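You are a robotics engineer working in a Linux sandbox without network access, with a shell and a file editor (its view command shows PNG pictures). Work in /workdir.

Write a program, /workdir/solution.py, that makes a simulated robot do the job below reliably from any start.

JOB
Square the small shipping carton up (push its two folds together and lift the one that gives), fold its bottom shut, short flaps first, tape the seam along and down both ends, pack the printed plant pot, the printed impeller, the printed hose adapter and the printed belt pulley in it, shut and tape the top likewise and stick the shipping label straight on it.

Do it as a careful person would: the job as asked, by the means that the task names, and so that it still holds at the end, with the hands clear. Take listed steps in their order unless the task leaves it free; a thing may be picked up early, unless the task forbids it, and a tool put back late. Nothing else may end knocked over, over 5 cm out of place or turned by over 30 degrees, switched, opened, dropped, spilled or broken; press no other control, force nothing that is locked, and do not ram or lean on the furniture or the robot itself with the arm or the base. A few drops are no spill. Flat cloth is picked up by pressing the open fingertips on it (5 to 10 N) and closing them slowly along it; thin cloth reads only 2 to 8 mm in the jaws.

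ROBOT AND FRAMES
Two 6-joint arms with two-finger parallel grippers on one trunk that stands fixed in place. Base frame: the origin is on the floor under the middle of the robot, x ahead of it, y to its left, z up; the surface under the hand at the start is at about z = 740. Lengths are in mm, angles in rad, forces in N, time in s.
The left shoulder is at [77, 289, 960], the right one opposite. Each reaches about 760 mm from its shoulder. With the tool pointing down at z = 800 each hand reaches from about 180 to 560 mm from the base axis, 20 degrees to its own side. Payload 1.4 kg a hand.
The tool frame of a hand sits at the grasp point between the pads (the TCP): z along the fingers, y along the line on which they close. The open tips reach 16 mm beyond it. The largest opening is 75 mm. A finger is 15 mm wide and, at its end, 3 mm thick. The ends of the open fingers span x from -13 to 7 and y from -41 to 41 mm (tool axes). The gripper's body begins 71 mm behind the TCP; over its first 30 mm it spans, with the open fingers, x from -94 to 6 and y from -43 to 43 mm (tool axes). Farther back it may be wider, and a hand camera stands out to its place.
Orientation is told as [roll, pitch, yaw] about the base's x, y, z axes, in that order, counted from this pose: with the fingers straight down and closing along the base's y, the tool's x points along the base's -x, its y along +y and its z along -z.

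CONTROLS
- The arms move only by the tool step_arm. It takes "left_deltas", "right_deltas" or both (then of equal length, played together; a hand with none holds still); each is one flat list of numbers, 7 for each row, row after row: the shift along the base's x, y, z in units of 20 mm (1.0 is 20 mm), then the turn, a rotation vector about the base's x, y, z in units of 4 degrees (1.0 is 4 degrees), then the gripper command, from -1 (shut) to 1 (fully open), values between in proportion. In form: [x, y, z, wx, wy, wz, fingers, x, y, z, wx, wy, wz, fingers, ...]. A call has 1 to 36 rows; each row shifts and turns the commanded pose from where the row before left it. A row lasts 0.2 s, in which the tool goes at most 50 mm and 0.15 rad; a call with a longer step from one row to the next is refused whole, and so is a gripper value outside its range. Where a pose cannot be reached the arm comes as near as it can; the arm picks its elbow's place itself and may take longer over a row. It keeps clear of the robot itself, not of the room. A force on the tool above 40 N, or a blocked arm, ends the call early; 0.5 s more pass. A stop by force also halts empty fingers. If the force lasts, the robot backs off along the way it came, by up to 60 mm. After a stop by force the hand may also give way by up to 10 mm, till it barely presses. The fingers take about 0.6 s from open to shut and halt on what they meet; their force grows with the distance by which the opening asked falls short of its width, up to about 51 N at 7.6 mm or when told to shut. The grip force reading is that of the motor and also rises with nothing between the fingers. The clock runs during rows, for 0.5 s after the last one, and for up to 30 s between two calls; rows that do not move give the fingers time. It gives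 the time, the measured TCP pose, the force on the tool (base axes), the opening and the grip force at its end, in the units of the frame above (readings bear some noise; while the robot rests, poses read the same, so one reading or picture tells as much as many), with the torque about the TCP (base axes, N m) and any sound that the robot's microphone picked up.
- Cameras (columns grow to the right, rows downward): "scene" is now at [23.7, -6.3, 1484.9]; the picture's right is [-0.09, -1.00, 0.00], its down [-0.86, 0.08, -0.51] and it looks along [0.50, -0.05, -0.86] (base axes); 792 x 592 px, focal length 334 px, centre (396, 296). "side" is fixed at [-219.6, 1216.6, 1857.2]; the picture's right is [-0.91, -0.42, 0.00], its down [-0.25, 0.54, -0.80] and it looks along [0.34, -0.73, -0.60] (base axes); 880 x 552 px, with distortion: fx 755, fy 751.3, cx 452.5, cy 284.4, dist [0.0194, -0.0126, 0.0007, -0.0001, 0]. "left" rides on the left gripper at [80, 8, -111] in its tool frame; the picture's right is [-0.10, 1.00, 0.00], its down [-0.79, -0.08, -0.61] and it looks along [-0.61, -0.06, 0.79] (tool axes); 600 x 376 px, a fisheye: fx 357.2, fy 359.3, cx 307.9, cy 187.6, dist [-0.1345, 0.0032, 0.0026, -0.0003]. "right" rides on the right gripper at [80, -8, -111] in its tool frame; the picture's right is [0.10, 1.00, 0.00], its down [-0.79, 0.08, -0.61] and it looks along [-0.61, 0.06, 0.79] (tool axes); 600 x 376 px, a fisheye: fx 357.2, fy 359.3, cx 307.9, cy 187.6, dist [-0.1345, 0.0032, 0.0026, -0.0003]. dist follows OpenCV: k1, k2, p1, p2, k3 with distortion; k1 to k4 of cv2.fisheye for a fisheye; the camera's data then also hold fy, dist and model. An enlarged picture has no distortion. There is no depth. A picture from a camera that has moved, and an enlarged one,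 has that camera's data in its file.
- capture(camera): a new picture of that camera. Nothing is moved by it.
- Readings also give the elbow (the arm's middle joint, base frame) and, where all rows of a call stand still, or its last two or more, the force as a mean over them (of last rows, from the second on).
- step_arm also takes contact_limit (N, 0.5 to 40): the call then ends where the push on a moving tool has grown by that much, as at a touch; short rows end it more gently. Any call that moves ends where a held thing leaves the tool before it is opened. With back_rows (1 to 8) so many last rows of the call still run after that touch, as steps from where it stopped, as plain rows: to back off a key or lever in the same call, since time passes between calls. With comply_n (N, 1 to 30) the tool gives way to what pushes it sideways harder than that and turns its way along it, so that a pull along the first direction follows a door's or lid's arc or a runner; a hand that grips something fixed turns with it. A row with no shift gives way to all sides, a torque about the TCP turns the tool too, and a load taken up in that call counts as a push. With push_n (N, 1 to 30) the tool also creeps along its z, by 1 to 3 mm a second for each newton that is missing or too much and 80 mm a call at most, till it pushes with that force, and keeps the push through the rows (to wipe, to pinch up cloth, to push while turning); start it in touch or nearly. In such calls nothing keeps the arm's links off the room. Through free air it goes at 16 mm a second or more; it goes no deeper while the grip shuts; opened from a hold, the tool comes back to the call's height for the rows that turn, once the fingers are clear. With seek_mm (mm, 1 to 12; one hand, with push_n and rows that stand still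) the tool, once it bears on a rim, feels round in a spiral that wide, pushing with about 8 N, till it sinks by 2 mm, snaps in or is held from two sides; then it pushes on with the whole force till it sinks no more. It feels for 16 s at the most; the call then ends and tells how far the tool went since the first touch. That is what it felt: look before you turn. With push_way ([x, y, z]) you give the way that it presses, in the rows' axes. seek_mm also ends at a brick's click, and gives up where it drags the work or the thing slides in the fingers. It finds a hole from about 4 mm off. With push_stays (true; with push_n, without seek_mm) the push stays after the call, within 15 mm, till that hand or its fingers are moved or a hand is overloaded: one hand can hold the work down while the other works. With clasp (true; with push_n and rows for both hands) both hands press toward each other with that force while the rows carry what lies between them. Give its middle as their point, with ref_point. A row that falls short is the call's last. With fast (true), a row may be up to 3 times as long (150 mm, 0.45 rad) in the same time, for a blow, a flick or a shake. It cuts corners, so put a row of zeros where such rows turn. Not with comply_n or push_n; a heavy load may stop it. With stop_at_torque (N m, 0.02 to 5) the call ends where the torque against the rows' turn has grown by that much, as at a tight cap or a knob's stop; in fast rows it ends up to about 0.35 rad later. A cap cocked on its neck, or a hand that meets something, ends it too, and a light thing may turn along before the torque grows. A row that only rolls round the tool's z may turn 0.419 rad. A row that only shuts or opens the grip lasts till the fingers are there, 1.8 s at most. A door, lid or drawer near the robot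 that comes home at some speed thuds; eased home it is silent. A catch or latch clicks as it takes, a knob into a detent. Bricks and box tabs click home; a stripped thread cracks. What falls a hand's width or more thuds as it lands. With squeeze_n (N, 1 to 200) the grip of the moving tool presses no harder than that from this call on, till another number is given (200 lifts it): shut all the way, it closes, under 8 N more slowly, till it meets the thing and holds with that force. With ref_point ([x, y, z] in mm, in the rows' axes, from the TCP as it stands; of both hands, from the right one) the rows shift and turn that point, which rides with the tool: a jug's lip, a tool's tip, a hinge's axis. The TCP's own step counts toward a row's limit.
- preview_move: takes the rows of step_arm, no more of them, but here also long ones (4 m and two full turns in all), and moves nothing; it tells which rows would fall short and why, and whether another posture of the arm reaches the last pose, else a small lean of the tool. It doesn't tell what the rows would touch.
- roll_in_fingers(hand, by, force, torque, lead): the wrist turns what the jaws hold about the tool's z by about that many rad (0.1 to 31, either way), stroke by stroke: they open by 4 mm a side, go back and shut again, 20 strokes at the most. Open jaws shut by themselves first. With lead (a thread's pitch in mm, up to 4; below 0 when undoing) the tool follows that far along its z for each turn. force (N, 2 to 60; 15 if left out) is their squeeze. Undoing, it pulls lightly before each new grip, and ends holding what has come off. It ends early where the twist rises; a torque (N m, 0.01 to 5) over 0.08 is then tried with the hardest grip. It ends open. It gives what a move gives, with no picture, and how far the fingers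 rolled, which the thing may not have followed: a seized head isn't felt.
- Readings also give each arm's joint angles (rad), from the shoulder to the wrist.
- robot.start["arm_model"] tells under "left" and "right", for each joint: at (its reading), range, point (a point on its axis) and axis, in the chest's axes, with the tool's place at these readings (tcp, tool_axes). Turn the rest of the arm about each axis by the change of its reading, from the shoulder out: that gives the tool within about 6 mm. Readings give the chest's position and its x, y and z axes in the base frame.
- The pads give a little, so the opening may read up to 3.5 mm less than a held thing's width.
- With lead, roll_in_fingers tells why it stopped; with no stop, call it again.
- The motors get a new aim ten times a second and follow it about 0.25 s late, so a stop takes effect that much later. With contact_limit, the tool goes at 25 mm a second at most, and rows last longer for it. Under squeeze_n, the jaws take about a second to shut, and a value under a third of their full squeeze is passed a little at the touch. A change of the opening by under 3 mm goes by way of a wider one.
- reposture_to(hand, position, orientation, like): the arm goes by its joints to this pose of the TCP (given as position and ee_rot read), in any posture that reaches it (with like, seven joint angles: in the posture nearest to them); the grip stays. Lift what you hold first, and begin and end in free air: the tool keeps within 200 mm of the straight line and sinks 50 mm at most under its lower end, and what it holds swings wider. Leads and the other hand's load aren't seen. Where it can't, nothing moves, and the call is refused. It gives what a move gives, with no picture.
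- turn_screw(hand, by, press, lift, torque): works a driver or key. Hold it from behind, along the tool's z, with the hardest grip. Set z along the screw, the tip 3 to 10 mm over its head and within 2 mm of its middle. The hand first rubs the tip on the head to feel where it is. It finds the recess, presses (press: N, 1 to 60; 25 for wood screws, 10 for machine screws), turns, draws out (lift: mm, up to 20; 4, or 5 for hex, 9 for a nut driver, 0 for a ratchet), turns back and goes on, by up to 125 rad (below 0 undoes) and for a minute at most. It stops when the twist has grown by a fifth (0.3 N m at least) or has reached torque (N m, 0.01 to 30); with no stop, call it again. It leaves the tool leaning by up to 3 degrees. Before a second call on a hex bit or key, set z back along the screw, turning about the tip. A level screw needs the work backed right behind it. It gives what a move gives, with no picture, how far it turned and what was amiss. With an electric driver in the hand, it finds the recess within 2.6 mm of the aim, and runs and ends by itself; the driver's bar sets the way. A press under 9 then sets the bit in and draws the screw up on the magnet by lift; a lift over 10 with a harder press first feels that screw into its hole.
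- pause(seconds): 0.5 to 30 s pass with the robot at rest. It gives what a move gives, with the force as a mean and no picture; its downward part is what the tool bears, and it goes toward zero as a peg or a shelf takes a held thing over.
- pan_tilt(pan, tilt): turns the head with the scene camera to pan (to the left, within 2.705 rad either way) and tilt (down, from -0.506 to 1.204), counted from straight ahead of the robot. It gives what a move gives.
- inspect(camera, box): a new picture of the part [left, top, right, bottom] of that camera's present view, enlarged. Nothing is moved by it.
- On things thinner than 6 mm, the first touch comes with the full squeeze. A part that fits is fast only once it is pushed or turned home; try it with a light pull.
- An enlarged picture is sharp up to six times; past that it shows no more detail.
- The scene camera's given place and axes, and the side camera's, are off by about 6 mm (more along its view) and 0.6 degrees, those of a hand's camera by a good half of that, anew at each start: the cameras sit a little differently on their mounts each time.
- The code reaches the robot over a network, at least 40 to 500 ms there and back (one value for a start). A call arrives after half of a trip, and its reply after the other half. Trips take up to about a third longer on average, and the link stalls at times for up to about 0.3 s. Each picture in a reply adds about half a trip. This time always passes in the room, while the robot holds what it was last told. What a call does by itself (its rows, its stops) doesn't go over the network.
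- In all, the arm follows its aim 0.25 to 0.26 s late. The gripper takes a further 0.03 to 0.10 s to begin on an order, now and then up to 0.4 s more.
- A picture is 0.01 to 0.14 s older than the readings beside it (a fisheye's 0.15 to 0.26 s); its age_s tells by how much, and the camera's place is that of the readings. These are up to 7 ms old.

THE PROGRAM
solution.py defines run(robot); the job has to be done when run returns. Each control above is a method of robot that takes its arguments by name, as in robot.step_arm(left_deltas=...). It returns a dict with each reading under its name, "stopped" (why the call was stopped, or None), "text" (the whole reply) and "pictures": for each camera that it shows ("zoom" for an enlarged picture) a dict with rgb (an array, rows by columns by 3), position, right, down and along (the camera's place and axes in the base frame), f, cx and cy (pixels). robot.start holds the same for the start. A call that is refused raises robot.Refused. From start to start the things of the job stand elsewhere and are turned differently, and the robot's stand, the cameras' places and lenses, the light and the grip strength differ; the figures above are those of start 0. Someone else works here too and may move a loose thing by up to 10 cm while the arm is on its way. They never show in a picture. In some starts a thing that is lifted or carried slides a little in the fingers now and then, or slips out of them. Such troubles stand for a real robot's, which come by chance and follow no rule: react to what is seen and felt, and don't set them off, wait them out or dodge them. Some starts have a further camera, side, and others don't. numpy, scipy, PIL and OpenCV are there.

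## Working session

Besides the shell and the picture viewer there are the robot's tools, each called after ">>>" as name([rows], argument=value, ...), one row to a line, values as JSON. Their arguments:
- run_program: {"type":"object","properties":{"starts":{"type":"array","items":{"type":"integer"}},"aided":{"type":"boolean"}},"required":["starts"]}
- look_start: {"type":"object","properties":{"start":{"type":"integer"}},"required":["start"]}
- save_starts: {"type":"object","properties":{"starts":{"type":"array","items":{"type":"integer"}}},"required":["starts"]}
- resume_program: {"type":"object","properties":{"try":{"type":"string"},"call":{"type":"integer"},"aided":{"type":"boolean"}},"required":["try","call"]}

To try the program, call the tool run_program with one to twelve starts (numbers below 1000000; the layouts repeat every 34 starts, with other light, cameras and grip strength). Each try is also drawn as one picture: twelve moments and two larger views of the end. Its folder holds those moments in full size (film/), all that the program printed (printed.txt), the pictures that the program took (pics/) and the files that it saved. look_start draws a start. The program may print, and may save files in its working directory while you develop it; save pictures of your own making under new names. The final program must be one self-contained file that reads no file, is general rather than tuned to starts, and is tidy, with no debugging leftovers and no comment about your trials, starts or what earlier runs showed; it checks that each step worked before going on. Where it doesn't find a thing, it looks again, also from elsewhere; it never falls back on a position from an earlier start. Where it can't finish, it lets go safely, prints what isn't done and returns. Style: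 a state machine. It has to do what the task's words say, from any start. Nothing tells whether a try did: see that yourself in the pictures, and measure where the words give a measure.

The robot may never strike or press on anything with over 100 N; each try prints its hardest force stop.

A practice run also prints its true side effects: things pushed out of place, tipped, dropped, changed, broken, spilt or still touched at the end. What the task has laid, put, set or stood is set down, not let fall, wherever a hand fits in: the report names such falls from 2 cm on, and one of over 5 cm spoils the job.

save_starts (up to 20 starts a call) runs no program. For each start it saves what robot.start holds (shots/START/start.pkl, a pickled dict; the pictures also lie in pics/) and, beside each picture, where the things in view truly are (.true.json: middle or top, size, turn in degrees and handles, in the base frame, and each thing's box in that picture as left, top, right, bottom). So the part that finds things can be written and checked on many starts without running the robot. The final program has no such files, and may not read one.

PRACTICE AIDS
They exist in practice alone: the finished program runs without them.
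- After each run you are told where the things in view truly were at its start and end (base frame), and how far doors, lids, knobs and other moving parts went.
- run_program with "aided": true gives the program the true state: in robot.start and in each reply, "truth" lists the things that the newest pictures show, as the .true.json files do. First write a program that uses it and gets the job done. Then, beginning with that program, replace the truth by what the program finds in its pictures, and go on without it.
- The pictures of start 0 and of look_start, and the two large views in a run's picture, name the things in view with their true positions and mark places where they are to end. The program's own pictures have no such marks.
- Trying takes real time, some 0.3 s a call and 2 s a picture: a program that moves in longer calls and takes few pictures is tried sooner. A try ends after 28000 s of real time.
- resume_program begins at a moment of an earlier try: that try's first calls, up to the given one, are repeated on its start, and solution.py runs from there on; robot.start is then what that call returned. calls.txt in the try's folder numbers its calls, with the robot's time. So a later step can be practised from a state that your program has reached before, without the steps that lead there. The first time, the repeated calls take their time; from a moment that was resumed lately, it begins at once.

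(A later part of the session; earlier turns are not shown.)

View /workdir/view/a.png

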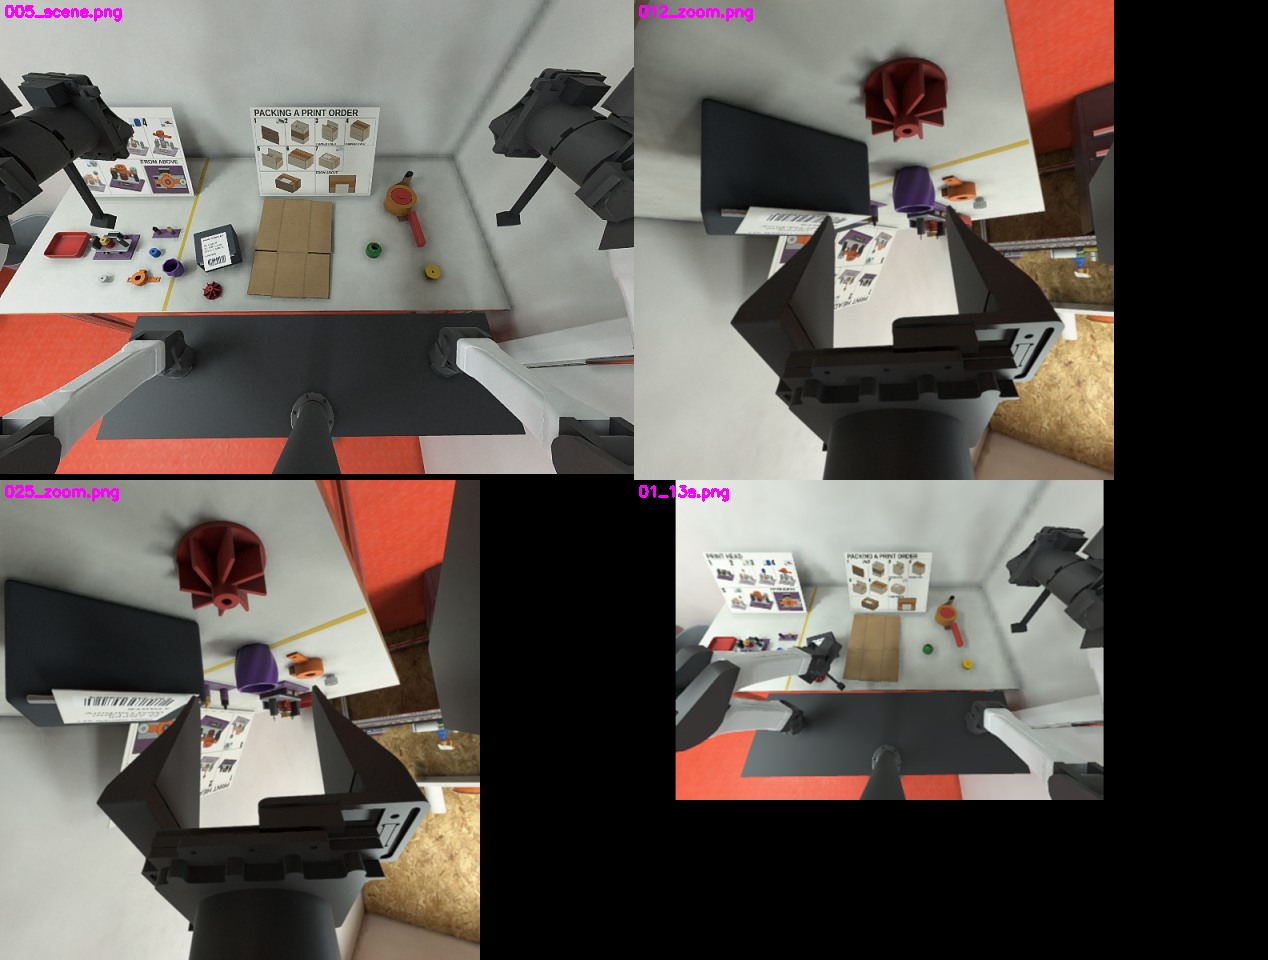

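```bash
cd /workdir && ./lg 067 start2 | grep -v "tou |" | head -110
```

```text
=== /workdir/runs/067_start2
== survey call 0
#1 3s survey:197 tra |l 393,300,1219 e-1,0,-1 F0,-2,0 w0.0 |r 394,-299,1220 e0,1,0 F3,0,6 w0.0
   > find_flat #5 455,66,97 | 454,68,742 y-83.0 t0
   > find_gun #6 558,-314,10 | None
   > find_gun #7 559,-314,11 | None
   > find_label #8 501,313,-149 | 501,313,815 y-60.0 t0
plan 446,20,90 378,-40,90 446,-80,135 461,-417,-115 bench 246,444,0 board 630,119,1 mount [ 5.2 -0.6 -2.4 -0.  -0.  -0.1]
== make_room call 8
#9 12s reach_roun:239 tra |r 309,-214,815 e1,-1,3 F2,0,1 w75.0
   > refine_part #11 hose adapter 308,-219,0 from 305,-214,0 | 308,-216,759 y-133.0 t0
#12 15s reach_roun:250 rea |r 308,-215,766 e0,1,2 F0,1,2 w75.0
#16 19s reach_roun:252 rea |r 305,-217,748 e-3,-1,-2 F3,1,-4 w75.0
   > refine_part #18 hose adapter 307,-218,0 from 306,-217,0 | 308,-216,759 y-133.0 t0
#19 22s reach_roun:258 rea |r 307,-218,748 e-2,0,0 F-4,0,1 w75.0
#20 22s reach_roun:259 set |r 310,-218,749 e-1,0,1 F-3,0,1 w75.0
#21 25s pick:274 fin |r 311,-217,748 e0,0,0 F1,0,0 w48.9
#22 27s pick:275 pic |r 308,-218,816 e-1,-1,-2 F-4,-1,-2 w48.9
#23 29s stand_part:228 tra |r 317,-416,806 e-1,2,0 F-4,2,1 w48.9
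#24 31s set_down:285 set |r 319,-417,765 e0,1,1 F1,0,2 w48.9
#27 34s set_down:287 set |r 319,-418,748 e1,0,0 F4,-1,-3 w48.9
#28 35s set_down:290 fin |r 318,-417,748 e-1,1,-1 F1,0,-1 w60.9
   > parts [('plan', '372,417,764', 0), ('impe', '326,281,753', 0), ('hose', '317,-417,759', 0), ('belt', '347,-343,751', 0)] C 454,68,742 y-83.0 t0 in 410,63,818 bb=0 bt=0 bw=
#30 36s stand_part:231 sta |r 317,-417,819 e-1,1,-2 F0,0,-2 w60.9
#31 40s set_aside:222 tra |r 395,-301,1219 e1,-1,-1 F2,-2,5 w60.9
== align call 31
   > find_flat #32 456,66,97 | 454,68,742 y-83.0 t0
#33 44s slide:300 tra |l 448,136,787 e1,1,2 F-1,0,1 w0.0 |r 480,-123,787 e0,-1,2 F0,0,2 w0.0
   > fit_carton #34 455,66,97 [] q0.98 | C 454,68,742 y-83.0 t0 in 410,63,818 bb=0 bt=0 bw=178 lb=0 lt=0 lw=2 rb=0 rt=0 rw=2
#36 50s slide:308 sli |l 446,92,748 e0,2,-2 F-5,5,4 w0.0 |r 449,-169,752 e3,1,1 F3,3,3 w0.0
#37 51s slide:310 sli |l 446,93,786 e0,3,-4 F2,0,-2 w0.0 |r 445,-170,786 e-1,0,-4 F-5,0,-1 w0.0
#38 55s slide:311 tra |l 396,300,1219 e2,0,-1 F-1,-2,-2 w0.0 |r 396,-298,1220 e2,2,0 F-1,0,0 w0.0
== align call 38
   > find_flat #39 447,25,90 | 445,26,742 y-90.0 t0
== square call 39
#40 60s square:354 tra |l 339,2,787 e0,-3,2 F0,-1,1 w0.0 |r 539,15,789 e0,-1,4 F8,5,-2 w0.0
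   > fit_carton #41 441,19,92 [] q0.97 | C 445,26,742 y-90.0 t0 in 401,26,818 bb=0 bt=0 bw=178 fb=0 ft=0 lb=0 lt=0 lw=2 rb=0
#44 68s pin:341 pin |l 299,4,748 e0,-1,0 F0,-1,2 w0.0 |r 539,14,750 e1,-2,-4 F-1,0,13 w0.0
#45 70s pin:343 pin |l 328,5,747 e-1,1,1 F-2,1,0 w0.0
#46 72s pin:345 pin |l 328,7,743 e-1,2,-2 F-3,1,9 w0.0
#47 77s square:357 squ |l 327,7,742 e-1,2,-2 F-2,1,16 w0.0 |r 420,-257,779 e2,0,-1 F4,1,1 w0.0
#50 81s square:359 squ |r 417,-253,740 e-1,-2,-2 F0,0,0 w0.0
#54 97s overbend:369 ove |l 328,7,742 e-1,2,-3 F-4,2,14 w0.0 |r 408,21,850 e-8,-2,9 F-7,-8,4 w0.0
#56 111s overbend:371 ove |l 328,7,742 e-1,3,-3 F-3,2,14 w0.0 |r 417,-165,897 e-1,1,-1 F8,2,1 w0.0
   > fit_carton #57 451,28,91 [88.6] q1.00 | C 449,26,742 y-89.0 t0 in 405,26,818 bb=0 bw=90 fb=0 ft=0 lb=0 lw=89 rb=0 rt=0 rw=89
#58 113s square:381 squ |l 299,4,776 e0,0,-4 F2,-2,-3 w0.0 |r 417,-191,897 e-1,1,-1 F2,0,0 w0.0
#59 119s square:382 tra |l 395,301,1216 e1,1,-4 F-1,-2,-6 w0.0 |r 394,-299,1221 e0,1,1 F0,1,1 w0.0
== stand_up call 59
   > fit_carton #60 426,27,92 [] q0.92 | C 449,26,742 y-89.0 t0 in 405,26,819 bb=0 bw=90 lb=0
   > find_posture #60 lying
   > fit_carton #61 450,25,91 [90.] q0.99 | C 449,26,742 y-89.0 t0 in 405,26,819 bb=0 bw=90 lb=0
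   > fit_carton #61 450,27,91 [89.2] q0.99 | C 449,26,742 y-89.0 t0 in 405,26,819 bb=0 bw=90 lb=0
#62 125s clasp:388 tra |l 409,163,814 e1,0,-1 F1,0,4 w0.0 |r 415,-116,817 e1,-1,2 F0,0,0 w0.0
   > fit_carton #63 450,25,91 [] q0.99 | C 449,26,742 y-89.0 t0 in 405,26,819 bb=0 bw=90 fb=0 lb=0 lt=0 lw=89 rb=0 rt=0 rw=89
#65 134s quarter_tu:406 qua |l 373,74,920 e-3,0,-4 F0,5,1 w0.0 |r 375,-154,924 e-1,0,0 F-3,-4,-1 w0.0
#66 135s quarter_tu:407 qua |l 377,73,905 e1,0,2 F0,5,2 w0.0 |r 376,-154,906 e0,0,3 F1,-6,1 w0.0
#67 137s unclasp:395 unc |l 375,102,903 e-1,1,-3 F-6,-2,0 w0.0 |r 375,-180,908 e-1,1,2 F-2,2,1 w0.0
#68 142s unclasp:396 tra |l 394,299,1215 e0,-1,-5 F-1,0,-2 w0.0 |r 393,-300,1217 e-1,0,-3 F-2,-1,-3 w0.0
== stand_up call 68
   > fit_carton #69 392,-38,91 [] q0.92 | C 290,-38,866 y-89.0 t90 in 367,-37,911 bb=0 fb=0 lb=0 lw=87 rb=0 rw=87
   > find_posture #69 open
== fold_short_flaps call 69
   > fit_carton #70 367,-40,91 [10.8 -0.5] q0.96 | C 290,-38,866 y-89.0 t90 in 367,-37,911 bb=0 fb=0 lb=0 lw=87 rb=0 rw=87
   > fit_carton #70 367,-39,90 [ 2.1 -0.3] q0.96 | C 290,-38,866 y-89.0 t90 in 367,-37,911 bb=0 fb=0 lb=0 lw=87 rb=0 rw=87
#71 148s fold_short:447 tra |l 367,111,961 e0,1,-2 F-2,0,0 w0.0 |r 368,-190,965 e0,-1,2 F-7,3,-2 w0.0
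   > fit_carton #72 367,-40,90 [] q0.96 | C 290,-38,866 y-89.0 t90 in 367,-37,911 bb=0 bw=92 fb=0 lb=0 lt=0 lw=87 rb=0 rt=0 rw=87
#73 154s fold_short:449 fol |l 364,57,865 e-3,7,-2 F0,-2,1 w0.0 |r 368,-133,868 e0,-4,2 F-2,0,0 w0.0
#75 165s fold_short:453 fol |l 366,28,941 e-1,-1,-2 F7,-5,3 w0.0 |r 368,-106,942 e0,2,-1 F1,0,1 w0.0
#76 166s fold_short:454 fol |l 367,74,984 e0,1,-4 F-1,-1,-1 w0.0 |r 367,-153,985 e0,0,-3 F-4,0,-4 w0.0
#77 170s fold_short:455 tra |l 394,300,1217 e0,0,-3 F-1,0,0 w0.0 |r 393,-299,1218 e-1,1,-2 F3,2,5 w0.0
== fetch_gun call 77
   > find_gun #78 558,-314,10 | None
   > find_gun #79 560,-314,10 | None
#80 175s reach_roun:239 tra |r 485,-343,818 e0,2,3 F-13,1,0 w59.7
   > refine_gun #82 554,-316,12 from 560,-314,10 | 559,-314,769 y11.0 t0
#83 177s reach_roun:250 rea |r 483,-346,768 e2,1,4 F-1,1,2 w59.7
#87 182s reach_roun:252 rea |r 476,-346,749 e-4,2,-5 F8,0,-4 w59.7
   > refine_gun #89 558,-311,13 from 556,-316,10 | 559,-314,769 y11.0 t0
#90 184s reach_roun:258 rea |r 480,-346,751 e-3,0,-1 F-2,0,-1 w59.7
#91 185s reach_roun:259 set |r 486,-346,755 e0,-1,2 F-12,1,1 w59.7
#92 186s take_gun:471 fin |r 487,-346,756 e0,0,3 F-1,0,0 w21.9
#93 189s take_gun:476 tak |r 486,-346,827 e2,0,0 F9,-1,-5 w21.9
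#95 199s lay_gun:480 tra |r 480,-338,824 e0,0,5 F-5,1,-3 w21.9
#96 200s lay_gun:481 lay |r 479,-337,769 e0,0,5 F-4,0,-2 w21.9
#97 202s lay_gun:482 lay |r 480,-341,761 e0,-4,12 F-2,1,0 w21.9
#98 203s lay_gun:484 lay |r 479,-341,754 e0,-4,6 F2,0,2 w21.9
#99 204s lay_gun:485 fin |r 480,-339,753 e1,-1,5 F-1,1,2 w55.8
#100 206s lay_gun:486 lay |r 477,-338,826 e-2,-1,-3 F-2,0,-2 w55.8
#101 210s fetch_gun:463 tra |r 395,-301,1219 e1,-1,-1 F2,1,4 w55.8
== fold_long_flaps call 101
   > fit_carton #102 369,-40,90 [2.5 0. ] q0.97 | C 293,-38,866 y-89.0 t90 in 369,-37,911 bb=0 fb=0 lb=99 lw=87 rb=97 rw=87
#103 215s fold_long_:501 tra |l 442,90,993 e0,2,1 F-2,0,0 w50.1
   > fit_carton #104 369,-41,90 [] q0.97 | C 293,-38,866 y-89.0 t90 in 369,-37,911 bb=0 bt=1 bw=92 fb=0 lb=99 lt=0 lw=87 rb=97 rw=87
#105 217s fold_long_:503 fol |l 444,26,962 e1,0,2 F-1,2,1 w50.1
#106 218s fold_long_:504 fin |l 444,27,961 e0,1,1 F-2,0,1 w2.7
#107 222s draw_carto:491 dra |l 452,20,959 e0,1,-1 F2,0,3 w2.7
   > fit_carton #108 435,-85,135 [ 0.9 -1. ] q0.97 | C 378,-135,867 y-46.0 t90 in 433,-81,911 bb=0 bt=1 bw=92 fb=0 lb=99 lt=0 lw=87 rb=97 rw=87
#109 225s fold_long_:518 tra |r 377,-193,972 e1,0,3 F-3,2,0 w0.0
#110 229s fold_near_:534 fol |l 458,28,956 e6,8,-3 F3,0,4 w2.7 |r 443,-138,966 e8,-3,11 F-3,-5,5 w0.0
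#111 232s fold_near_:534 fol |l 456,26,957 e4,7,-2 F-1,0,5 w2.7 |r 459,-124,917 e11,-2,-4 F-5,-1,6 w0.0
#112 237s fold_long_:522 fol |l 415,-12,923 e3,3,-4 F3,-1,6 w2.7
#114 244s fold_long_:525 fol |l 423,-2,947 e3,6,0 F-1,3,0 w2.7
#115 245s fold_long_:526 fin |l 422,-5,946 e2,3,-1 F0,-1,-1 w21.6
#116 247s fold_long_:527 fol |l 357,21,971 e2,-1,-1 F2,-3,0 w21.6
#117 251s hold_long_:547 tra |l 403,-17,1005 e-1,1,-1 F-8,6,-6 w59.7
#118 253s hold_long_:548 hol |l 403,-18,959 e-1,-1,-3 F9,-7,3 w59.7
#119 257s hold_long_:549 hol |l 387,-34,918 e4,4,-4 F4,-1,8 w59.7
#120 259s hold_long_:551 hol |l 385,-31,915 e1,6,-7 F3,-1,20 w59.7 |r 448,-123,921 e0,-1,-4 F-1,0,-1 w0.0
#121 260s hold_long_:554 hol |r 440,-149,982 e-1,1,-4 F-3,-1,-3 w0.0
#122 263s hold_long_:556 tra |r 394,-298,1220 e0,2,0 F1,1,2 w0.0
```

```bash
cd /workdir && ./lg 067 start2 "== tape" | grep -v "tou |\|reach_rou" | head -50; grep -c . runs/067_start2/log.txt; ./sm 067_start2 2>/dev/null | head -3; ls runs/067_start2/film
```

```text
=== /workdir/runs/067_start2
== tape call 122
   > fit_carton #123 444,-77,136 [] q0.96 | C 385,-137,866 y-43.0 t90 in 438,-82,911 bb=90 bt=0 bw=90 fb=90 ft=7 lb=99 lt=0 lw=89 rb=97
   > find_gun #124 457,-419,-118 | None
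   > find_gun #125 458,-420,-117 | None
   > refine_gun #128 461,-420,-115 from 458,-420,-117 | 461,-420,769 y-117.0 t0
   > refine_gun #135 463,-419,-116 from 460,-421,-117 | 461,-420,769 y-117.0 t0
#138 279s take_gun:471 fin |r 466,-376,756 e-1,1,0 F-1,0,0 w21.9
#139 282s take_gun:476 tak |r 463,-377,830 e-2,-1,2 F12,1,-6 w21.9
#140 288s tape:603 tra |r 631,-227,1046 e2,1,9 F2,0,-3 w21.9
   > refine_grip #142 [0.  0.4 0. ]
#143 291s tape:606 tap |r 612,-211,1041 e1,-1,5 F12,-2,-3 w21.9
   ! heard: rip
#144 294s tape:607 pre |l 387,-33,916 e4,5,-6 F-4,4,18 w59.7 |r 605,-205,1038 e-3,0,4 F-1,-3,-7 w21.9
   ! heard: rip
#145 296s tape:607 pre |l 387,-33,916 e3,5,-6 F-3,3,18 w59.7 |r 604,-205,1070 e-1,-2,0 F4,-4,-7 w21.9
#146 299s tape:608 tap |l 385,-31,916 e2,7,-6 F1,0,19 w59.7 |r 609,-208,1078 e-1,2,7 F7,-1,-4 w21.9
#147 302s tape:609 tap |r 588,-189,1111 e0,-1,4 F3,-1,-4 w21.9
   ! heard: rip
#148 304s tape:610 pre |r 587,-192,1089 e-5,-6,-10 F-5,0,1 w21.9
#149 305s tape:610 pre |r 587,-191,1089 e-2,-4,-1 F4,-1,7 w21.9
   ! heard: rip, rip
#150 308s tape:610 pre |r 548,-151,1092 e12,-9,-1 F3,-1,5 w21.9
#151 312s tape:612 tap |l 356,-7,985 e1,3,-5 F-2,3,-5 w59.7
#152 316s tape:613 tra |l 393,300,1219 e0,0,-1 F2,1,4 w59.7
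   ! heard: rip, rip, rip, rip
#153 321s tape:614 pre |r 457,-63,1107 e5,-5,1 F3,0,4 w21.9
   ! heard: rip, rip
#154 325s tape:614 pre |r 374,13,1102 e-1,-4,2 F1,-1,4 w21.9
   ! heard: rip, rip
#155 329s tape:614 pre |r 311,73,1075 e0,-7,2 F1,-1,4 w21.9
#156 335s tape:616 tap |r 254,129,1025 e-3,1,5 F1,-3,-6 w21.9
#157 339s tape:617 tra |l 448,-15,949 e-1,3,-1 F-5,2,-1 w0.0
   ! stopped in row 16 (left hand): the arm was blocked (hand on something outside); the commanded pose is now the measured one
#160 346s tape:620 tap |l 451,-45,920 e0,0,0 F0,1,0 w0.0 |r 256,123,1002 e0,0,0 F-1,0,-4 w21.9
##  tape: the move ended early: stopped in row 16 (left hand): the arm was blocked (hand on something outside); the commanded pose is now the measured one
== recover call 160
#162 350s draw_back:116 dra |l 444,-31,956 e-6,4,-12 F0,0,-2 w0.0
#163 352s draw_back:116 dra |r 253,117,1069 e5,1,20 F-1,-4,-8 w21.9
   ! heard: snap
#165 363s lay_gun:480 tra |r 464,-374,844 e2,1,25 F-3,1,-4 w21.9
#166 365s lay_gun:481 lay |r 465,-375,790 e2,-1,25 F0,0,-2 w21.9
#167 366s lay_gun:482 lay |r 464,-375,775 e2,0,25 F0,-1,-3 w21.9
#168 368s lay_gun:484 lay |r 463,-369,766 e1,5,17 F0,0,0 w21.9
#169 369s lay_gun:485 fin |r 464,-370,765 e2,5,17 F1,0,0 w55.8
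#170 371s lay_gun:486 lay |r 464,-370,843 e2,4,14 F0,0,-1 w55.8
#171 374s let_go:102 tra |l 393,305,1212 e-1,5,-8 F2,-2,-4 w0.0
   > resync left -1,5,-8 -> 0,0,-1 time_s: 375.4 left_position: [378.7, 299.8, 1222.8] left_ee_
#173 379s let_go:102 tra |r 396,-299,1238 e2,1,18 F3,0,6 w55.8
   > resync right 2,1,18 -> 0,0,0 time_s: 380.0 left_position: [378.7, 299.8, 1222.9] left_ee_
514
=== 067_start2_*: 
00_0s.png
01_35s.png
02_68s.png
03_128s.png
04_180s.png
05_294s.png
06_403s.png
07_573s.png
08_674s.png
09_801s.png
10_922s.png
11_1032s.png
```

```bash
cd /workdir && ./lg 067 start3 "== square" | grep -v "reach_rou" | head -48; ./lg 067 start9 "== square" | grep -v "reach_rou" | head -52
```

```text
=== /workdir/runs/067_start3
== square call 39
#40 63s square:354 tra |l 386,-37,787 e3,2,2 F3,-5,-2 w0.0
#41 68s square:354 tra |r 582,-26,789 e-1,-3,4 F-13,-7,0 w0.0
   > fit_carton #42 485,-23,93 [] q0.92 | C 489,-15,742 y-89.0 t0 in 445,-16,818 bb=0 bt=0 bw=178 fb=0 ft=0 lb=0 lt=0 lw=2 rb=0
#43 71s pin:338 tou |l 384,-40,750 e1,-1,2 F0,1,2 w0.0 |r 585,-23,759 e2,0,11 F-3,-2,2 w0.0
#44 72s pin:338 tou |l 384,-40,746 e1,-1,6 F-1,2,4 w0.0 |r 586,-23,759 e3,0,10 F2,0,3 w0.0
#45 73s pin:338 tou |l 385,-40,746 e2,-1,10 F0,2,4 w0.0 |r 586,-23,759 e3,1,10 F2,2,2 w0.0
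#46 77s pin:341 pin |l 343,-41,743 e0,-1,1 F1,-1,0 w0.0 |r 583,-26,753 e0,-2,-5 F0,0,15 w0.0
#47 79s pin:343 pin |l 372,-38,740 e-2,1,0 F-3,4,2 w0.0
#48 82s pin:345 pin |l 371,-37,737 e-1,1,-2 F-2,2,10 w0.0
#49 87s square:357 squ |l 371,-37,736 e-1,2,-3 F-3,0,14 w0.0 |r 468,-299,781 e0,-1,1 F-1,0,-1 w0.0
#50 89s square:358 tou |r 469,-297,743 e1,-2,7 F0,-1,2 w0.0
#51 90s square:358 tou |r 469,-297,742 e1,-2,10 F-2,-1,4 w0.0
#52 91s square:359 squ |r 467,-296,744 e-1,-2,-1 F-1,0,0 w0.0
#53 92s square:360 tou |r 467,-277,743 e-1,-2,-2 F-1,-2,1 w0.0
#54 94s square:360 tou |r 467,-275,743 e0,-8,-2 F3,-2,0 w0.0
#56 108s overbend:369 ove |l 371,-38,736 e-1,1,-2 F-2,2,12 w0.0 |r 454,-25,852 e-7,-7,9 F-3,-6,6 w0.0
#58 121s overbend:371 ove |l 372,-36,736 e0,2,-2 F-1,-1,12 w0.0 |r 463,-205,898 e-3,1,-3 F-2,0,-2 w0.0
   > fit_carton #59 494,-10,91 [89.6] q1.00 | C 492,-14,742 y-89.0 t0 in 447,-15,819 bb=0 bw=88 fb=0 ft=0 lb=0 lw=91 rb=0 rt=0 rw=91
#60 124s square:381 squ |l 341,-41,769 e-1,-1,-4 F1,-2,-1 w0.0 |r 466,-231,899 e0,2,0 F0,0,0 w0.0
#61 129s square:382 tra |l 392,301,1217 e-2,1,-3 F-1,-1,-4 w0.0 |r 396,-302,1217 e2,-2,-3 F0,1,0 w0.0
== stand_up call 61
   > fit_carton #62 467,-13,91 [] q0.90 | C 491,-13,742 y-89.0 t0 in 447,-14,819 bb=0 bw=88 rb=0 rw=91
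   > find_posture #62 lying
   > fit_carton #63 472,-9,91 [89.4] q0.90 | C 491,-13,742 y-89.0 t0 in 447,-14,819 bb=0 bw=88 rb=0 rw=91
#64 135s clasp:388 tra |l 432,131,816 e1,2,1 F-2,2,5 w0.0 |r 436,-147,816 e1,2,1 F-2,1,4 w0.0
   > fit_carton #65 492,-9,91 [] q0.97 | C 491,-13,742 y-89.0 t0 in 447,-14,819 bb=0 bw=88 fb=0 lb=0 lt=0 lw=91 rb=0 rt=0 rw=91
##  stand_up: the carton has been moved
== recover call 65
#67 139s draw_back:116 dra |l 426,141,864 e-2,2,-1 F2,-1,-3 w0.0
#68 141s draw_back:116 dra |r 433,-154,862 e1,1,-3 F3,0,-4 w0.0
#69 145s let_go:102 tra |l 393,299,1217 e-1,-1,-3 F1,0,1 w0.0
   > resync left -1,-1,-3 -> 0,0,0 time_s: 146.3 left_position: [378.4, 300.0, 1224.5] left_ee_
#71 150s let_go:102 tra |r 395,-299,1218 e1,1,-2 F0,-2,-5 w0.0
   > resync right 1,1,-2 -> 1,0,-1 time_s: 151.5 left_position: [378.4, 299.8, 1224.6] left_ee_
== stand_up call 72
   > fit_carton #73 467,-14,91 [] q0.90 | C 491,-13,742 y-89.0 t0 in 447,-14,819 bb=0 bw=88 rb=0
   > find_posture #73 lying
   > fit_carton #74 492,-14,91 [91.2] q0.96 | C 491,-13,742 y-89.0 t0 in 447,-14,819 bb=0 bw=88 rb=0
   > fit_carton #74 492,-13,91 [90.7] q0.96 | C 491,-13,742 y-89.0 t0 in 447,-14,819 bb=0 bw=88 rb=0
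#75 157s clasp:388 tra |l 455,128,816 e4,3,1 F0,0,0 w0.0 |r 456,-154,817 e1,0,2 F3,-1,0 w0.0
   > fit_carton #76 492,-14,91 [] q0.97 | C 491,-13,742 y-89.0 t0 in 447,-14,819 bb=0 bw=88 fb=0 lb=0 lt=0 lw=91 rb=0 rt=0 rw=91
#77 159s clasp:390 tou |l 458,100,815 e7,9,0 F-1,4,1 w0.0 |r 465,-132,812 e9,-12,-3 F1,-5,1 w0.0
#78 165s quarter_tu:406 qua |l 423,103,935 e-5,-13,11 F-6,0,0 w0.0 |r 424,-106,927 e-4,10,3 F-7,0,0 w0.0
#79 167s quarter_tu:407 qua |l 425,103,917 e-3,-13,14 F0,1,2 w0.0 |r 425,-106,908 e-3,10,5 F-1,-1,0 w0.0
#80 168s unclasp:395 unc |l 427,139,907 e-1,-2,1 F0,1,0 w0.0 |r 428,-141,906 e0,0,0 F-1,1,0 w0.0
#81 174s unclasp:396 tra |l 395,300,1219 e1,0,-1 F1,3,2 w0.0 |r 392,-300,1218 e-2,0,-2 F1,-2,3 w0.0
=== /workdir/runs/067_start9
== square call 44
#45 70s square:354 tra |l 326,-33,785 e1,0,0 F-3,5,1 w0.0
#46 74s square:354 tra |r 526,-29,789 e1,-1,4 F-10,-7,2 w0.0
   > fit_carton #47 428,-12,90 [] q0.97 | C 433,-15,742 y-92.0 t0 in 388,-13,818 bb=0 bt=0 bw=178 fb=0 ft=0 lb=0 lt=0 lw=2
#48 76s pin:338 tou |l 329,-35,755 e4,-2,7 F-1,1,4 w0.0 |r 530,-28,765 e5,0,17 F-10,-5,6 w0.0
#49 77s pin:338 tou |l 329,-35,755 e4,-2,10 F-2,3,5 w0.0 |r 529,-27,766 e4,1,11 F-1,0,3 w0.0
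#50 81s pin:341 pin |l 286,-34,750 e1,-2,0 F0,4,3 w0.0 |r 525,-27,760 e0,1,-5 F0,0,12 w0.0
#51 83s pin:343 pin |l 316,-32,749 e0,1,1 F-2,3,0 w0.0
#52 86s pin:345 pin |l 315,-31,745 e-1,2,-1 F-4,2,12 w0.0
#53 90s square:357 squ |l 314,-31,745 e-2,2,-2 F-3,0,16 w0.0 |r 396,-297,778 e-1,0,-2 F-6,2,0 w0.0
#54 92s square:358 tou |r 398,-297,740 e1,-3,4 F-2,0,3 w0.0
#55 92s square:358 tou |r 398,-297,740 e1,-3,9 F-2,1,7 w0.0
#56 93s square:359 squ |r 396,-295,741 e0,-3,-1 F4,-1,-2 w0.0
#57 95s square:360 tou |r 396,-276,741 e-1,-3,-1 F3,-1,0 w0.0
#58 96s square:360 tou |r 397,-273,741 e-1,-7,-1 F2,-4,1 w0.0
#59 97s square:360 tou |r 397,-273,741 e-1,-10,-1 F1,-4,1 w0.0
#61 110s overbend:369 ove |l 315,-32,745 e-1,1,-1 F-2,-2,14 w0.0 |r 393,-20,848 e-10,-5,7 F-4,-5,6 w0.0
#63 124s overbend:371 ove |l 315,-31,745 e-1,2,-2 F-2,0,13 w0.0 |r 395,-205,896 e-3,-1,-2 F0,0,-2 w0.0
   > fit_carton #64 438,-15,89 [92.] q1.00 | C 437,-14,742 y-91.0 t0 in 392,-13,819 bb=0 bw=88 fb=0 ft=0 lb=0 lw=91 rb=0 rt=0 rw=91
#65 126s square:381 squ |l 288,-32,778 e1,0,-3 F1,-1,-2 w0.0 |r 396,-229,897 e-2,0,-2 F1,1,-2 w0.0
#66 132s square:382 tra |l 395,301,1218 e1,1,-1 F0,-2,-3 w0.0 |r 393,-300,1220 e-1,0,0 F1,1,2 w0.0
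== stand_up call 66
   > fit_carton #67 414,-13,88 [] q0.92 | C 437,-13,742 y-91.0 t0 in 392,-13,819 bb=0 bt=0 bw=88 rb=0 rt=0 rw=91
   > find_posture #67 lying
   > fit_carton #68 437,-13,89 [91.1] q0.99 | C 437,-13,742 y-91.0 t0 in 392,-13,819 bb=0 bt=0 bw=88 rb=0 rt=0 rw=91
   > fit_carton #68 437,-12,89 [90.6] q0.99 | C 437,-13,742 y-91.0 t0 in 392,-13,819 bb=0 bt=0 bw=88 rb=0 rt=0 rw=91
#69 138s clasp:388 tra |l 400,124,826 e0,-3,11 F-6,-1,8 w0.0 |r 397,-152,817 e0,0,2 F0,1,2 w0.0
   > fit_carton #70 437,-13,89 [] q0.99 | C 437,-13,742 y-91.0 t0 in 392,-13,819 bb=0 bw=88 fb=0 lb=0 lt=0 lw=91 rb=0 rt=0 rw=91
#71 140s clasp:390 tou |l 405,98,817 e5,5,2 F1,3,1 w0.0 |r 403,-124,816 e6,-7,1 F0,-6,4 w0.0
#72 140s clasp:390 tou |l 405,94,815 e5,6,0 F0,3,3 w0.0 |r 404,-124,814 e7,-9,-1 F1,-3,1 w0.0
#73 141s clasp:390 tou |l 404,89,814 e4,5,-1 F2,4,2 w0.0 |r 402,-122,812 e6,-8,-3 F1,-2,-4 w0.0
#74 142s clasp:390 tou |l 402,83,814 e2,5,-1 F2,3,-2 w0.0 |r 400,-117,812 e3,-5,-3 F1,-2,2 w0.0
#75 143s clasp:390 tou |l 401,78,813 e1,5,-2 F2,3,-3 w0.0 |r 400,-111,813 e3,-5,-2 F2,-2,-1 w0.0
#76 144s clasp:390 tou |l 400,72,813 e0,4,-2 F-1,2,0 w0.0 |r 399,-105,812 e2,-4,-3 F2,-4,5 w0.0
##  stand_up: nothing was felt where it should be
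== recover call 76
#78 149s draw_back:116 dra |l 396,81,929 e0,1,-4 F0,0,-3 w0.0
#79 151s draw_back:116 dra |r 393,-115,930 e-2,-1,-3 F1,1,-3 w0.0
#80 156s let_go:102 tra |l 396,299,1216 e2,-1,-4 F0,0,0 w0.0
   > resync left 2,-1,-4 -> 1,-1,-1 time_s: 156.9 left_position: [379.2, 299.3, 1222.9] left_ee_
#82 161s let_go:102 tra |r 395,-299,1217 e1,1,-3 F0,0,-4 w0.0
   > resync right 1,1,-3 -> 1,1,-2 time_s: 161.9 left_position: [379.2, 299.3, 1223.1] left_ee_
== stand_up call 83
   > fit_carton #84 412,15,95 [] q0.93 | C 433,49,742 y-84.0 t0 in 389,44,818 bb=0 bw=107 lb=0 lw=72 rb=0 rw=72
   > find_posture #84 lying
   > fit_carton #85 434,50,96 [72.8] q0.99 | C 433,49,742 y-84.0 t0 in 389,44,818 bb=0 bw=107 lb=0 lw=72 rb=0 rw=72
   > fit_carton #85 434,50,96 [72.7] q0.99 | C 433,49,742 y-84.0 t0 in 389,44,818 bb=0 bw=107 lb=0 lw=72 rb=0 rw=72
##  stand_up: the carton is not square
== recover call 85
#87 165s let_go:102 tra |l 395,299,1219 e1,-1,-1 F0,1,-1 w0.0
   > resync left 1,-1,-1 -> 1,0,-1 time_s: 166.3 left_position: [379.1, 299.8, 1223.1] left_ee_
```

```bash
cd /workdir && ./lg 067 start3 "^#81" | head -8; ./lg 067 start5 "== stand_up" | head -24;  ./lg 067 start13 "== stand_up" | head -22; for s in 3 5 9 13; do ls runs/067_start$s/film | tr '\n' ' '; ls runs/067_start$s/pics | grep -c side; done
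```

```text
=== /workdir/runs/067_start3
#81 174s unclasp:396 tra |l 395,300,1219 e1,0,-1 F1,3,2 w0.0 |r 392,-300,1218 e-2,0,-2 F1,-2,3 w0.0
== stand_up call 81
   > fit_carton #82 394,31,122 [] q0.94 | C 408,51,742 y-58.0 t0 in 371,27,818 bb=0 bt=0 lt=0 rb=1
   > find_posture #82 lying
   > fit_carton #83 410,52,122 [73.6] q0.98 | C 408,51,742 y-58.0 t0 in 371,27,818 bb=0 bt=0 lt=0 rb=1
   > fit_carton #83 410,51,123 [73.9] q0.98 | C 408,51,742 y-58.0 t0 in 371,27,818 bb=0 bt=0 lt=0 rb=1
##  stand_up: the carton is not square
=== /workdir/runs/067_start5
== stand_up call 138
   > fit_carton #139 458,-111,90 [] q0.89 | C 482,-115,742 y-89.0 t0 in 437,-115,819 bb=0 bt=0 bw=88 rb=0 rw=91
   > find_posture #139 backwards
   > fit_carton #140 483,-114,91 [91.5] q0.96 | C 482,-115,742 y-89.0 t0 in 437,-115,819 bb=0 bt=0 bw=88 rb=0 rw=91
   > fit_carton #140 484,-114,91 [91.2] q0.96 | C 482,-115,742 y-89.0 t0 in 437,-115,819 bb=0 bt=0 bw=88 rb=0 rw=91
#141 264s clasp:388 tra |l 443,24,817 e2,0,2 F0,0,1 w0.0 |r 450,-254,817 e2,0,2 F0,-2,4 w0.0
   > fit_carton #142 483,-114,91 [] q0.96 | C 482,-115,742 y-89.0 t0 in 437,-115,819 bb=0 bw=88 fb=0 lb=0 lt=0 lw=91 rb=0 rt=0 rw=91
#143 266s clasp:390 tou |l 450,1,816 e8,11,1 F-2,5,3 w0.0 |r 453,-233,814 e7,-13,-1 F2,-6,-1 w0.0
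#144 267s clasp:390 tou |l 450,1,816 e8,10,1 F-2,6,3 w0.0 |r 453,-233,814 e6,-10,-1 F-1,-1,1 w0.0
#145 274s quarter_tu:406 qua |l 434,116,923 e-2,-1,-1 F0,4,1 w0.0 |r 435,-118,926 e-1,-1,2 F-6,-4,0 w0.0
#146 276s quarter_tu:407 qua |l 440,116,916 e4,0,13 F-1,5,4 w0.0 |r 441,-118,919 e5,-1,16 F-1,-5,5 w0.0
#147 278s unclasp:395 unc |l 435,139,907 e-1,-2,1 F-5,-2,0 w0.0 |r 436,-141,908 e0,0,2 F-3,0,0 w0.0
#148 284s unclasp:396 tra |l 394,300,1218 e0,0,-2 F0,0,-3 w0.0 |r 396,-301,1220 e2,-1,0 F-1,-1,-2 w0.0
== stand_up call 148
   > fit_carton #149 206,-4,180 [] q0.51 | C 212,4,789 y-90.0 t53 in 246,4,871 bb=0 lb=0 lw=85 rb=0 rw=85
##  stand_up: the carton was not found
== recover call 149
#151 287s let_go:102 tra |l 394,300,1218 e0,0,-2 F0,0,0 w0.0
   > resync left 0,0,-2 -> 0,0,-2 time_s: 288.9 left_position: [378.6, 300.4, 1222.6] left_ee_
#153 290s let_go:102 tra |r 395,-302,1221 e1,-2,1 F1,0,-3 w0.0
   > resync right 1,-2,1 -> 1,0,1 time_s: 291.1 left_position: [378.6, 300.5, 1223.0] left_ee_
== stand_up call 154
   > fit_carton #155 206,-5,180 [] q0.51 | C 212,4,789 y-90.0 t53 in 246,4,871 bb=0 lb=0 lw=85 rb=0 rw=85
=== /workdir/runs/067_start13
== stand_up call 85
   > fit_carton #86 434,-43,91 [] q0.90 | C 456,-47,742 y-90.0 t0 in 412,-47,819 bb=0 bw=88 lb=0 lw=91 rb=0 rw=91
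   > find_posture #86 lying
   > fit_carton #87 458,-46,90 [91.4] q0.97 | C 456,-47,742 y-90.0 t0 in 412,-47,819 bb=0 bw=88 lb=0 lw=91 rb=0 rw=91
   > fit_carton #87 458,-43,90 [90.3] q0.97 | C 456,-47,742 y-90.0 t0 in 412,-47,819 bb=0 bw=88 lb=0 lw=91 rb=0 rw=91
#88 184s clasp:388 tra |l 423,96,817 e3,3,2 F2,-1,1 w0.0 |r 419,-184,817 e0,2,2 F0,0,2 w0.0
   > fit_carton #89 457,-46,90 [] q0.97 | C 456,-47,742 y-90.0 t0 in 412,-47,819 bb=0 bw=88 fb=0 lb=0 lt=0 lw=91 rb=0 rt=0 rw=91
#90 187s clasp:390 tou |l 423,68,816 e4,9,1 F-1,3,2 w0.0 |r 421,-155,817 e2,-4,2 F0,-4,1 w0.0
#91 188s clasp:390 tou |l 424,68,813 e5,11,-2 F-2,4,1 w0.0 |r 422,-149,816 e3,-4,1 F2,-4,0 w0.0
#92 189s clasp:390 tou |l 424,68,813 e5,10,-2 F-2,3,1 w0.0 |r 423,-143,815 e4,-4,0 F-2,-4,4 w0.0
#93 191s clasp:390 tou |l 424,68,813 e5,10,-2 F0,3,1 w0.0 |r 423,-137,816 e4,-4,1 F1,-4,-2 w0.0
#94 192s clasp:390 tou |l 423,66,812 e4,8,-3 F-1,3,1 w0.0 |r 422,-130,816 e3,-3,1 F1,-3,-1 w0.0
##  stand_up: nothing was felt where it should be
== recover call 94
#96 196s draw_back:116 dra |l 422,80,855 e3,6,-6 F1,1,-3 w0.0
#97 199s draw_back:116 dra |r 415,-136,930 e-2,1,-4 F-4,-2,-3 w0.0
#98 204s let_go:102 tra |l 395,298,1219 e1,-2,-1 F2,1,-5 w0.0
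   > resync left 1,-2,-1 -> 0,-1,0 time_s: 205.1 left_position: [378.8, 299.3, 1224.1] left_ee_
#100 209s let_go:102 tra |r 394,-297,1218 e0,3,-2 F1,0,0 w0.0
   > resync right 0,3,-2 -> 0,2,-1 time_s: 210.7 left_position: [378.8, 299.3, 1224.0] left_ee_
== stand_up call 101
00_0s.png 01_7s.png 02_19s.png 03_37s.png 04_49s.png 05_69s.png 06_83s.png 07_108s.png 08_135s.png 09_165s.png 10_184s.png 11_208s.png 2
00_0s.png 01_14s.png 02_39s.png 03_52s.png 04_74s.png 05_97s.png 06_125s.png 07_147s.png 08_178s.png 09_208s.png 10_264s.png 11_326s.png 2
00_0s.png 01_6s.png 02_24s.png 03_37s.png 04_51s.png 05_66s.png 06_74s.png 07_95s.png 08_119s.png 09_146s.png 10_173s.png 11_198s.png 2
00_0s.png 01_15s.png 02_33s.png 03_53s.png 04_75s.png 05_86s.png 06_104s.png 07_133s.png 08_178s.png 09_223s.png 10_270s.png 11_324s.png 2
```

```bash
cd /workdir && ./lg 067 start6 | grep -v "tou |\|reach_rou\|set_down\|refine_\|parts \|resync" | cut -c1-150 | head -56; ./lg 067 start5 "== align" | grep  "find_flat\|slide:308" | cut -c1-130 | head -9;  ./lg 067 start22 | grep  "^plan\|find_flat\|slide:308\|find_gun" | cut -c1-130 | head -12
```

```text
=== /workdir/runs/067_start6
== survey call 0
#1 3s survey:197 tra |l 394,298,1219 e0,-2,-1 F1,-2,1 w0.0 |r 395,-299,1219 e1,1,-1 F-1,2,-4 w0.0
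   > find_flat #5 404,92,85 | 401,91,742 y-95.0 t0
   > find_gun #6 487,-352,-1 | None
   > find_gun #7 487,-352,0 | None
   > find_label #8 550,303,-136 | 550,304,815 y-46.0 t0
plan 424,40,90 386,-20,90 402,-120,135 326,-438,-123 bench 198,442,0 board 566,-15,-10 mount [-0.8 -0.5 -6.  -0.1  0.2 -0.5]
== make_room call 8
#20 27s pick:274 fin |r 384,-213,748 e-2,0,-1 F2,1,0 w48.8
#21 28s pick:275 pic |r 385,-212,816 e-2,1,-3 F-1,-2,-3 w48.8
#22 32s stand_part:228 tra |r 438,-474,809 e0,0,3 F-9,4,1 w48.8
#29 40s stand_part:231 sta |r 438,-472,817 e0,2,-4 F-6,2,-1 w60.7
#30 44s set_aside:222 tra |r 395,-300,1218 e1,0,-2 F1,-3,-1 w60.7
== align call 30
   > find_flat #31 404,91,85 | 401,91,742 y-95.0 t0
#32 49s slide:300 tra |l 412,164,787 e2,3,2 F2,-2,0 w0.0 |r 389,-96,788 e0,2,3 F4,3,0 w0.0
   > fit_carton #33 402,88,86 [] q0.98 | C 401,91,742 y-95.0 t0 in 356,94,818 bb=0 bt=0 bw=178 lb=0 lt=0 lw=2 rb=0 rt=0 rw=2
#35 55s slide:308 sli |l 419,114,751 e-5,4,1 F1,0,5 w0.0 |r 421,-147,753 e-3,3,0 F-1,2,4 w0.0
#36 56s slide:310 sli |l 422,113,786 e-2,3,-4 F0,1,-4 w0.0 |r 421,-148,786 e-3,2,-4 F-6,-1,-1 w0.0
#37 60s slide:311 tra |l 394,297,1218 e0,-3,-2 F0,-2,-3 w0.0 |r 394,-299,1219 e0,1,0 F0,-2,-4 w0.0
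== align call 37
   > find_flat #38 416,47,90 | 414,47,742 y-91.0 t0
#39 65s slide:300 tra |l 416,117,786 e0,0,1 F-1,2,1 w0.0 |r 417,-144,786 e2,-1,1 F-9,-2,2 w0.0
   > fit_carton #40 416,46,90 [] q0.98 | C 414,47,742 y-91.0 t0 in 370,48,818 bb=0 bt=-1 bw=178 lb=0 lt=0 lw=2 rb=0 rt=0 rw=2
#42 69s slide:308 sli |l 422,112,751 e-2,2,0 F-3,2,5 w0.0 |r 422,-149,753 e-2,1,0 F-8,-1,8 w0.0
#43 71s slide:310 sli |l 422,112,786 e-2,2,-4 F-2,1,-5 w0.0 |r 422,-149,786 e-2,1,-4 F0,-1,-2 w0.0
#44 75s slide:311 tra |l 395,301,1220 e1,1,0 F0,1,-1 w0.0 |r 397,-297,1218 e3,3,-2 F3,3,4 w0.0
== align call 44
   > find_flat #45 422,41,89 | 419,43,742 y-91.0 t0
== square call 45
#46 80s square:354 tra |l 315,23,787 e1,0,2 F1,0,2 w0.0 |r 514,29,786 e0,-1,1 F-2,-2,1 w0.0
   > fit_carton #47 415,45,90 [] q0.96 | C 419,43,742 y-91.0 t0 in 374,44,818 bb=0 bt=-1 bw=178 fb=0 ft=0 lb=0 lt=0 lw=2
#50 88s pin:341 pin |l 276,21,757 e2,-2,2 F1,-1,2 w0.0 |r 514,28,751 e0,-1,-4 F-1,0,14 w0.0
#51 90s pin:343 pin |l 294,25,752 e-10,2,-1 F-8,6,6 w0.0
#52 93s pin:345 pin |l 292,24,750 e-3,1,-2 F-7,3,13 w0.0
#53 97s square:357 squ |l 291,23,749 e-4,1,-3 F-4,0,16 w0.0 |r 389,-238,777 e1,2,-3 F4,0,-2 w0.0
#56 102s square:359 squ |r 389,-237,742 e1,-2,-2 F1,-1,-2 w0.0
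#60 119s overbend:369 ove |l 292,23,750 e-2,0,-3 F-3,2,14 w0.0 |r 388,34,851 e-4,-7,8 F-4,-9,7 w0.0
#62 133s overbend:371 ove |l 292,24,749 e-2,1,-3 F-4,-1,16 w0.0 |r 389,-147,898 e-1,1,-2 F-2,1,-1 w0.0
   > fit_carton #63 427,48,88 [88.8] q0.99 | C 424,42,742 y-91.0 t0 in 379,43,818 bb=0 bw=88 fb=0 ft=0 lb=0 lw=91 rb=0 rt=0 rw=91
   ! left hand out of reach, approached as far as the arm can: row 8 (row 8: the arm would meet the robot's body; short by 11.0 mm and 0.0 rad)
#64 135s square:381 squ |l 276,21,776 e0,0,0 F1,-1,-1 w0.0 |r 391,-173,896 e0,0,0 F2,1,-1 w0.0
##  square: the move ended early: a pose was out of reach
== recover call 64
   ! left hand out of reach, approached as far as the arm can: row 1 (row 1: the arm would meet the robot's body; short by 10.0 mm and 0.0 rad)
#66 139s draw_back:116 dra |l 276,21,776 e0,0,0 F0,-1,-1 w0.0
#67 140s draw_back:116 dra |r 388,-176,948 e-2,0,-2 F-2,0,-3 w0.0
#68 146s let_go:102 tra |l 393,302,1220 e-1,2,0 F0,-2,-4 w0.0
#70 149s let_go:102 tra |r 393,-299,1222 e-1,1,2 F0,1,-2 w0.0
== align call 71
   > find_flat #72 415,53,179 | 424,42,742 y-91.0 t0
#73 155s slide:300 tra |l 348,51,788 e3,-3,3 F-3,3,-1 w0.0
   ! right hand out of reach, approached as far as the arm can: row 23 (row 23: the arm would meet the other arm; short by 11.0 mm and 0.017 rad)
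#74 161s slide:300 tra |r 607,41,798 e0,0,0 F-3,-2,1 w0.0
##  align: the move ended early: a pose was out of reach
   > find_flat #100 505,-26,83 | 503,-26,742 y-96.0 t0
#105 159s slide:308 sli |l 483,-46,756 e-1,4,0 F6,-1,5 w0.0 |r 485,-311,754 e1,-1,0 F-1,1,4 w0.0
   > find_flat #108 483,-104,90 | 483,-105,742 y-90.0 t0
#113 177s slide:308 sli |l 483,-49,755 e-1,1,-1 F-2,5,4 w0.0 |r 486,-311,755 e2,-1,0 F4,2,2 w0.0
   > find_flat #116 475,-117,93 | 481,-116,742 y-89.0 t0
   > find_flat #5 463,42,114 | 461,41,742 y-66.0 t0
   > find_gun #6 710,-325,4 | None
   > find_gun #7 710,-325,4 | None
plan 484,-40,90 438,0,90 476,-60,135 428,-417,-115 bench 347,442,0 board 786,-16,2 mount [-2.  -1.6  1.5 -0.2 -0.1  0.2]
   > find_flat #79 463,42,115 | 461,41,742 y-66.0 t0
#84 125s slide:308 sli |l 484,28,749 e0,-2,-2 F-1,3,5 w0.0 |r 474,-234,754 e-10,-4,-6 F8,3,4 w0.0
   > find_flat #87 472,-39,90 | 477,-39,742 y-91.0 t0
#91 142s slide:308 sli |l 481,33,747 e-3,3,-4 F-5,2,4 w0.0 |r 482,-232,756 e-2,-2,3 F-5,1,5 w0.0
   > find_flat #94 484,-40,90 | 484,-39,742 y-91.0 t0
   > find_gun #143 708,-325,4 | None
   > find_gun #144 710,-325,4 | None
   > find_gun #150 708,-325,4 | None
```

```bash
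cd /workdir && cat dev/plans.py dev/lib.py dev/ed.py; ls shots | tr '\n' ' '; nproc
```

```text
exec(open('/workdir/dev/lib.py').read())
src=open('/workdir/dev/tp.py').read(); exec(src[src.index('def scene_of'):src.index('def sketch')])
if not os.path.exists('dev/scenes.pkl'):
    D={}
    for f in sorted(glob.glob('runs/*/01_scene.png'))+sorted(glob.glob('runs/*/scene.pkl')):
        d=os.path.dirname(f); n=int(d.split('start')[1])%34
        if n in D and not f.endswith('pkl'): continue
        try:
            sc=scene_of(d); D[n]={**{k:getattr(sc,k) and tuple(getattr(sc,k)) for k in ('bench','board','feeder','gun','carton')},'parts':{p.name:tuple(v) for p,v in sc.parts.items()}}
        except Exception as e: print(d,repr(e)[:60])
    pickle.dump(D,open('dev/scenes.pkl','wb'))
def scenes():
    for n,D in sorted(pickle.load(open('dev/scenes.pkl','rb')).items()):
        sc=Scene()
        for k in ('bench','board','feeder','gun','carton'): setattr(sc,k,Spot(*D[k]) if D[k] else None)
        sc.parts={p:Spot(*D['parts'][p.name]) for p in PARTS if p.name in D['parts']}; yield n,sc
if __name__=='__main__':
  for n,sc in scenes():
    pl=Plan(sc); c=pl.square_on
    print(n,'e%d'%sc.bench.x,np.array(c),np.array(pl.taping),[[int(joints(p.hand,slot_aim(p,c,a,0,h))[1]) for a,h in ((s.entry,200),(s.entry,120),(s.entry,75),(s.along,0))] for p,s in SLOTS.items()])
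import sys,glob,json,time,os,pickle
exec(compile(''.join(open(f).read() for f in sorted(glob.glob('/workdir/src/*.py'))),'src','exec'))
np.set_printoptions(precision=1,suppress=True,linewidth=170,legacy='1.25') if np.__version__>='2' else np.set_printoptions(precision=1,suppress=True,linewidth=170)
def load(f):
    f=f[:-4] if f.endswith('.png') else f
    p={k:(np.array(v) if isinstance(v,list) else v) for k,v in json.load(open(f+'.json')).items()}
    p['rgb']=cv2.imread(f+'.png')[...,::-1]; return p
def draw(v,bodies,im=None):
    im=np.clip(v.rgb[...,::-1]*1.3,0,255).astype(np.uint8).copy() if im is None else im
    for b in bodies: cv2.polylines(im,[cv2.convexHull((v.pixels(b)*16).astype(np.int32))],True,(255,255,0),1,cv2.LINE_AA,4)
    return im
import re,sys
def sub(f,old,new,count=1):
    p='/workdir/src/'+f.replace('.py','')+'.py'; s=open(p).read()
    assert s.count(old)>=1,(f,old[:60])
    assert count!=1 or s.count(old)==1,(f,'multiple',old[:60])
    open(p,'w').write(s.replace(old,new))
def fn(f,name,new):
    """replace a function or method by name"""
    p='/workdir/src/'+f.replace('.py','')+'.py'; s=open(p).read()
    m=re.search(r'^( *)def '+name+r'\(',s,re.M); ind=m.group(1)
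    e=re.compile(r'\n+(?= {0,%d}[^ \n])'%len(ind)).search(s,s.index('\n',m.end()))
    end=e.start() if e else len(s.rstrip('\n'))
    open(p,'w').write(s[:m.start()]+new.strip('\n')+s[end:])
0 1 10 11 12 13 14 15 16 17 18 19 2 20 21 22 23 24 25 26 27 28 29 3 30 31 32 33 4 5 6 7 8 9 2
```

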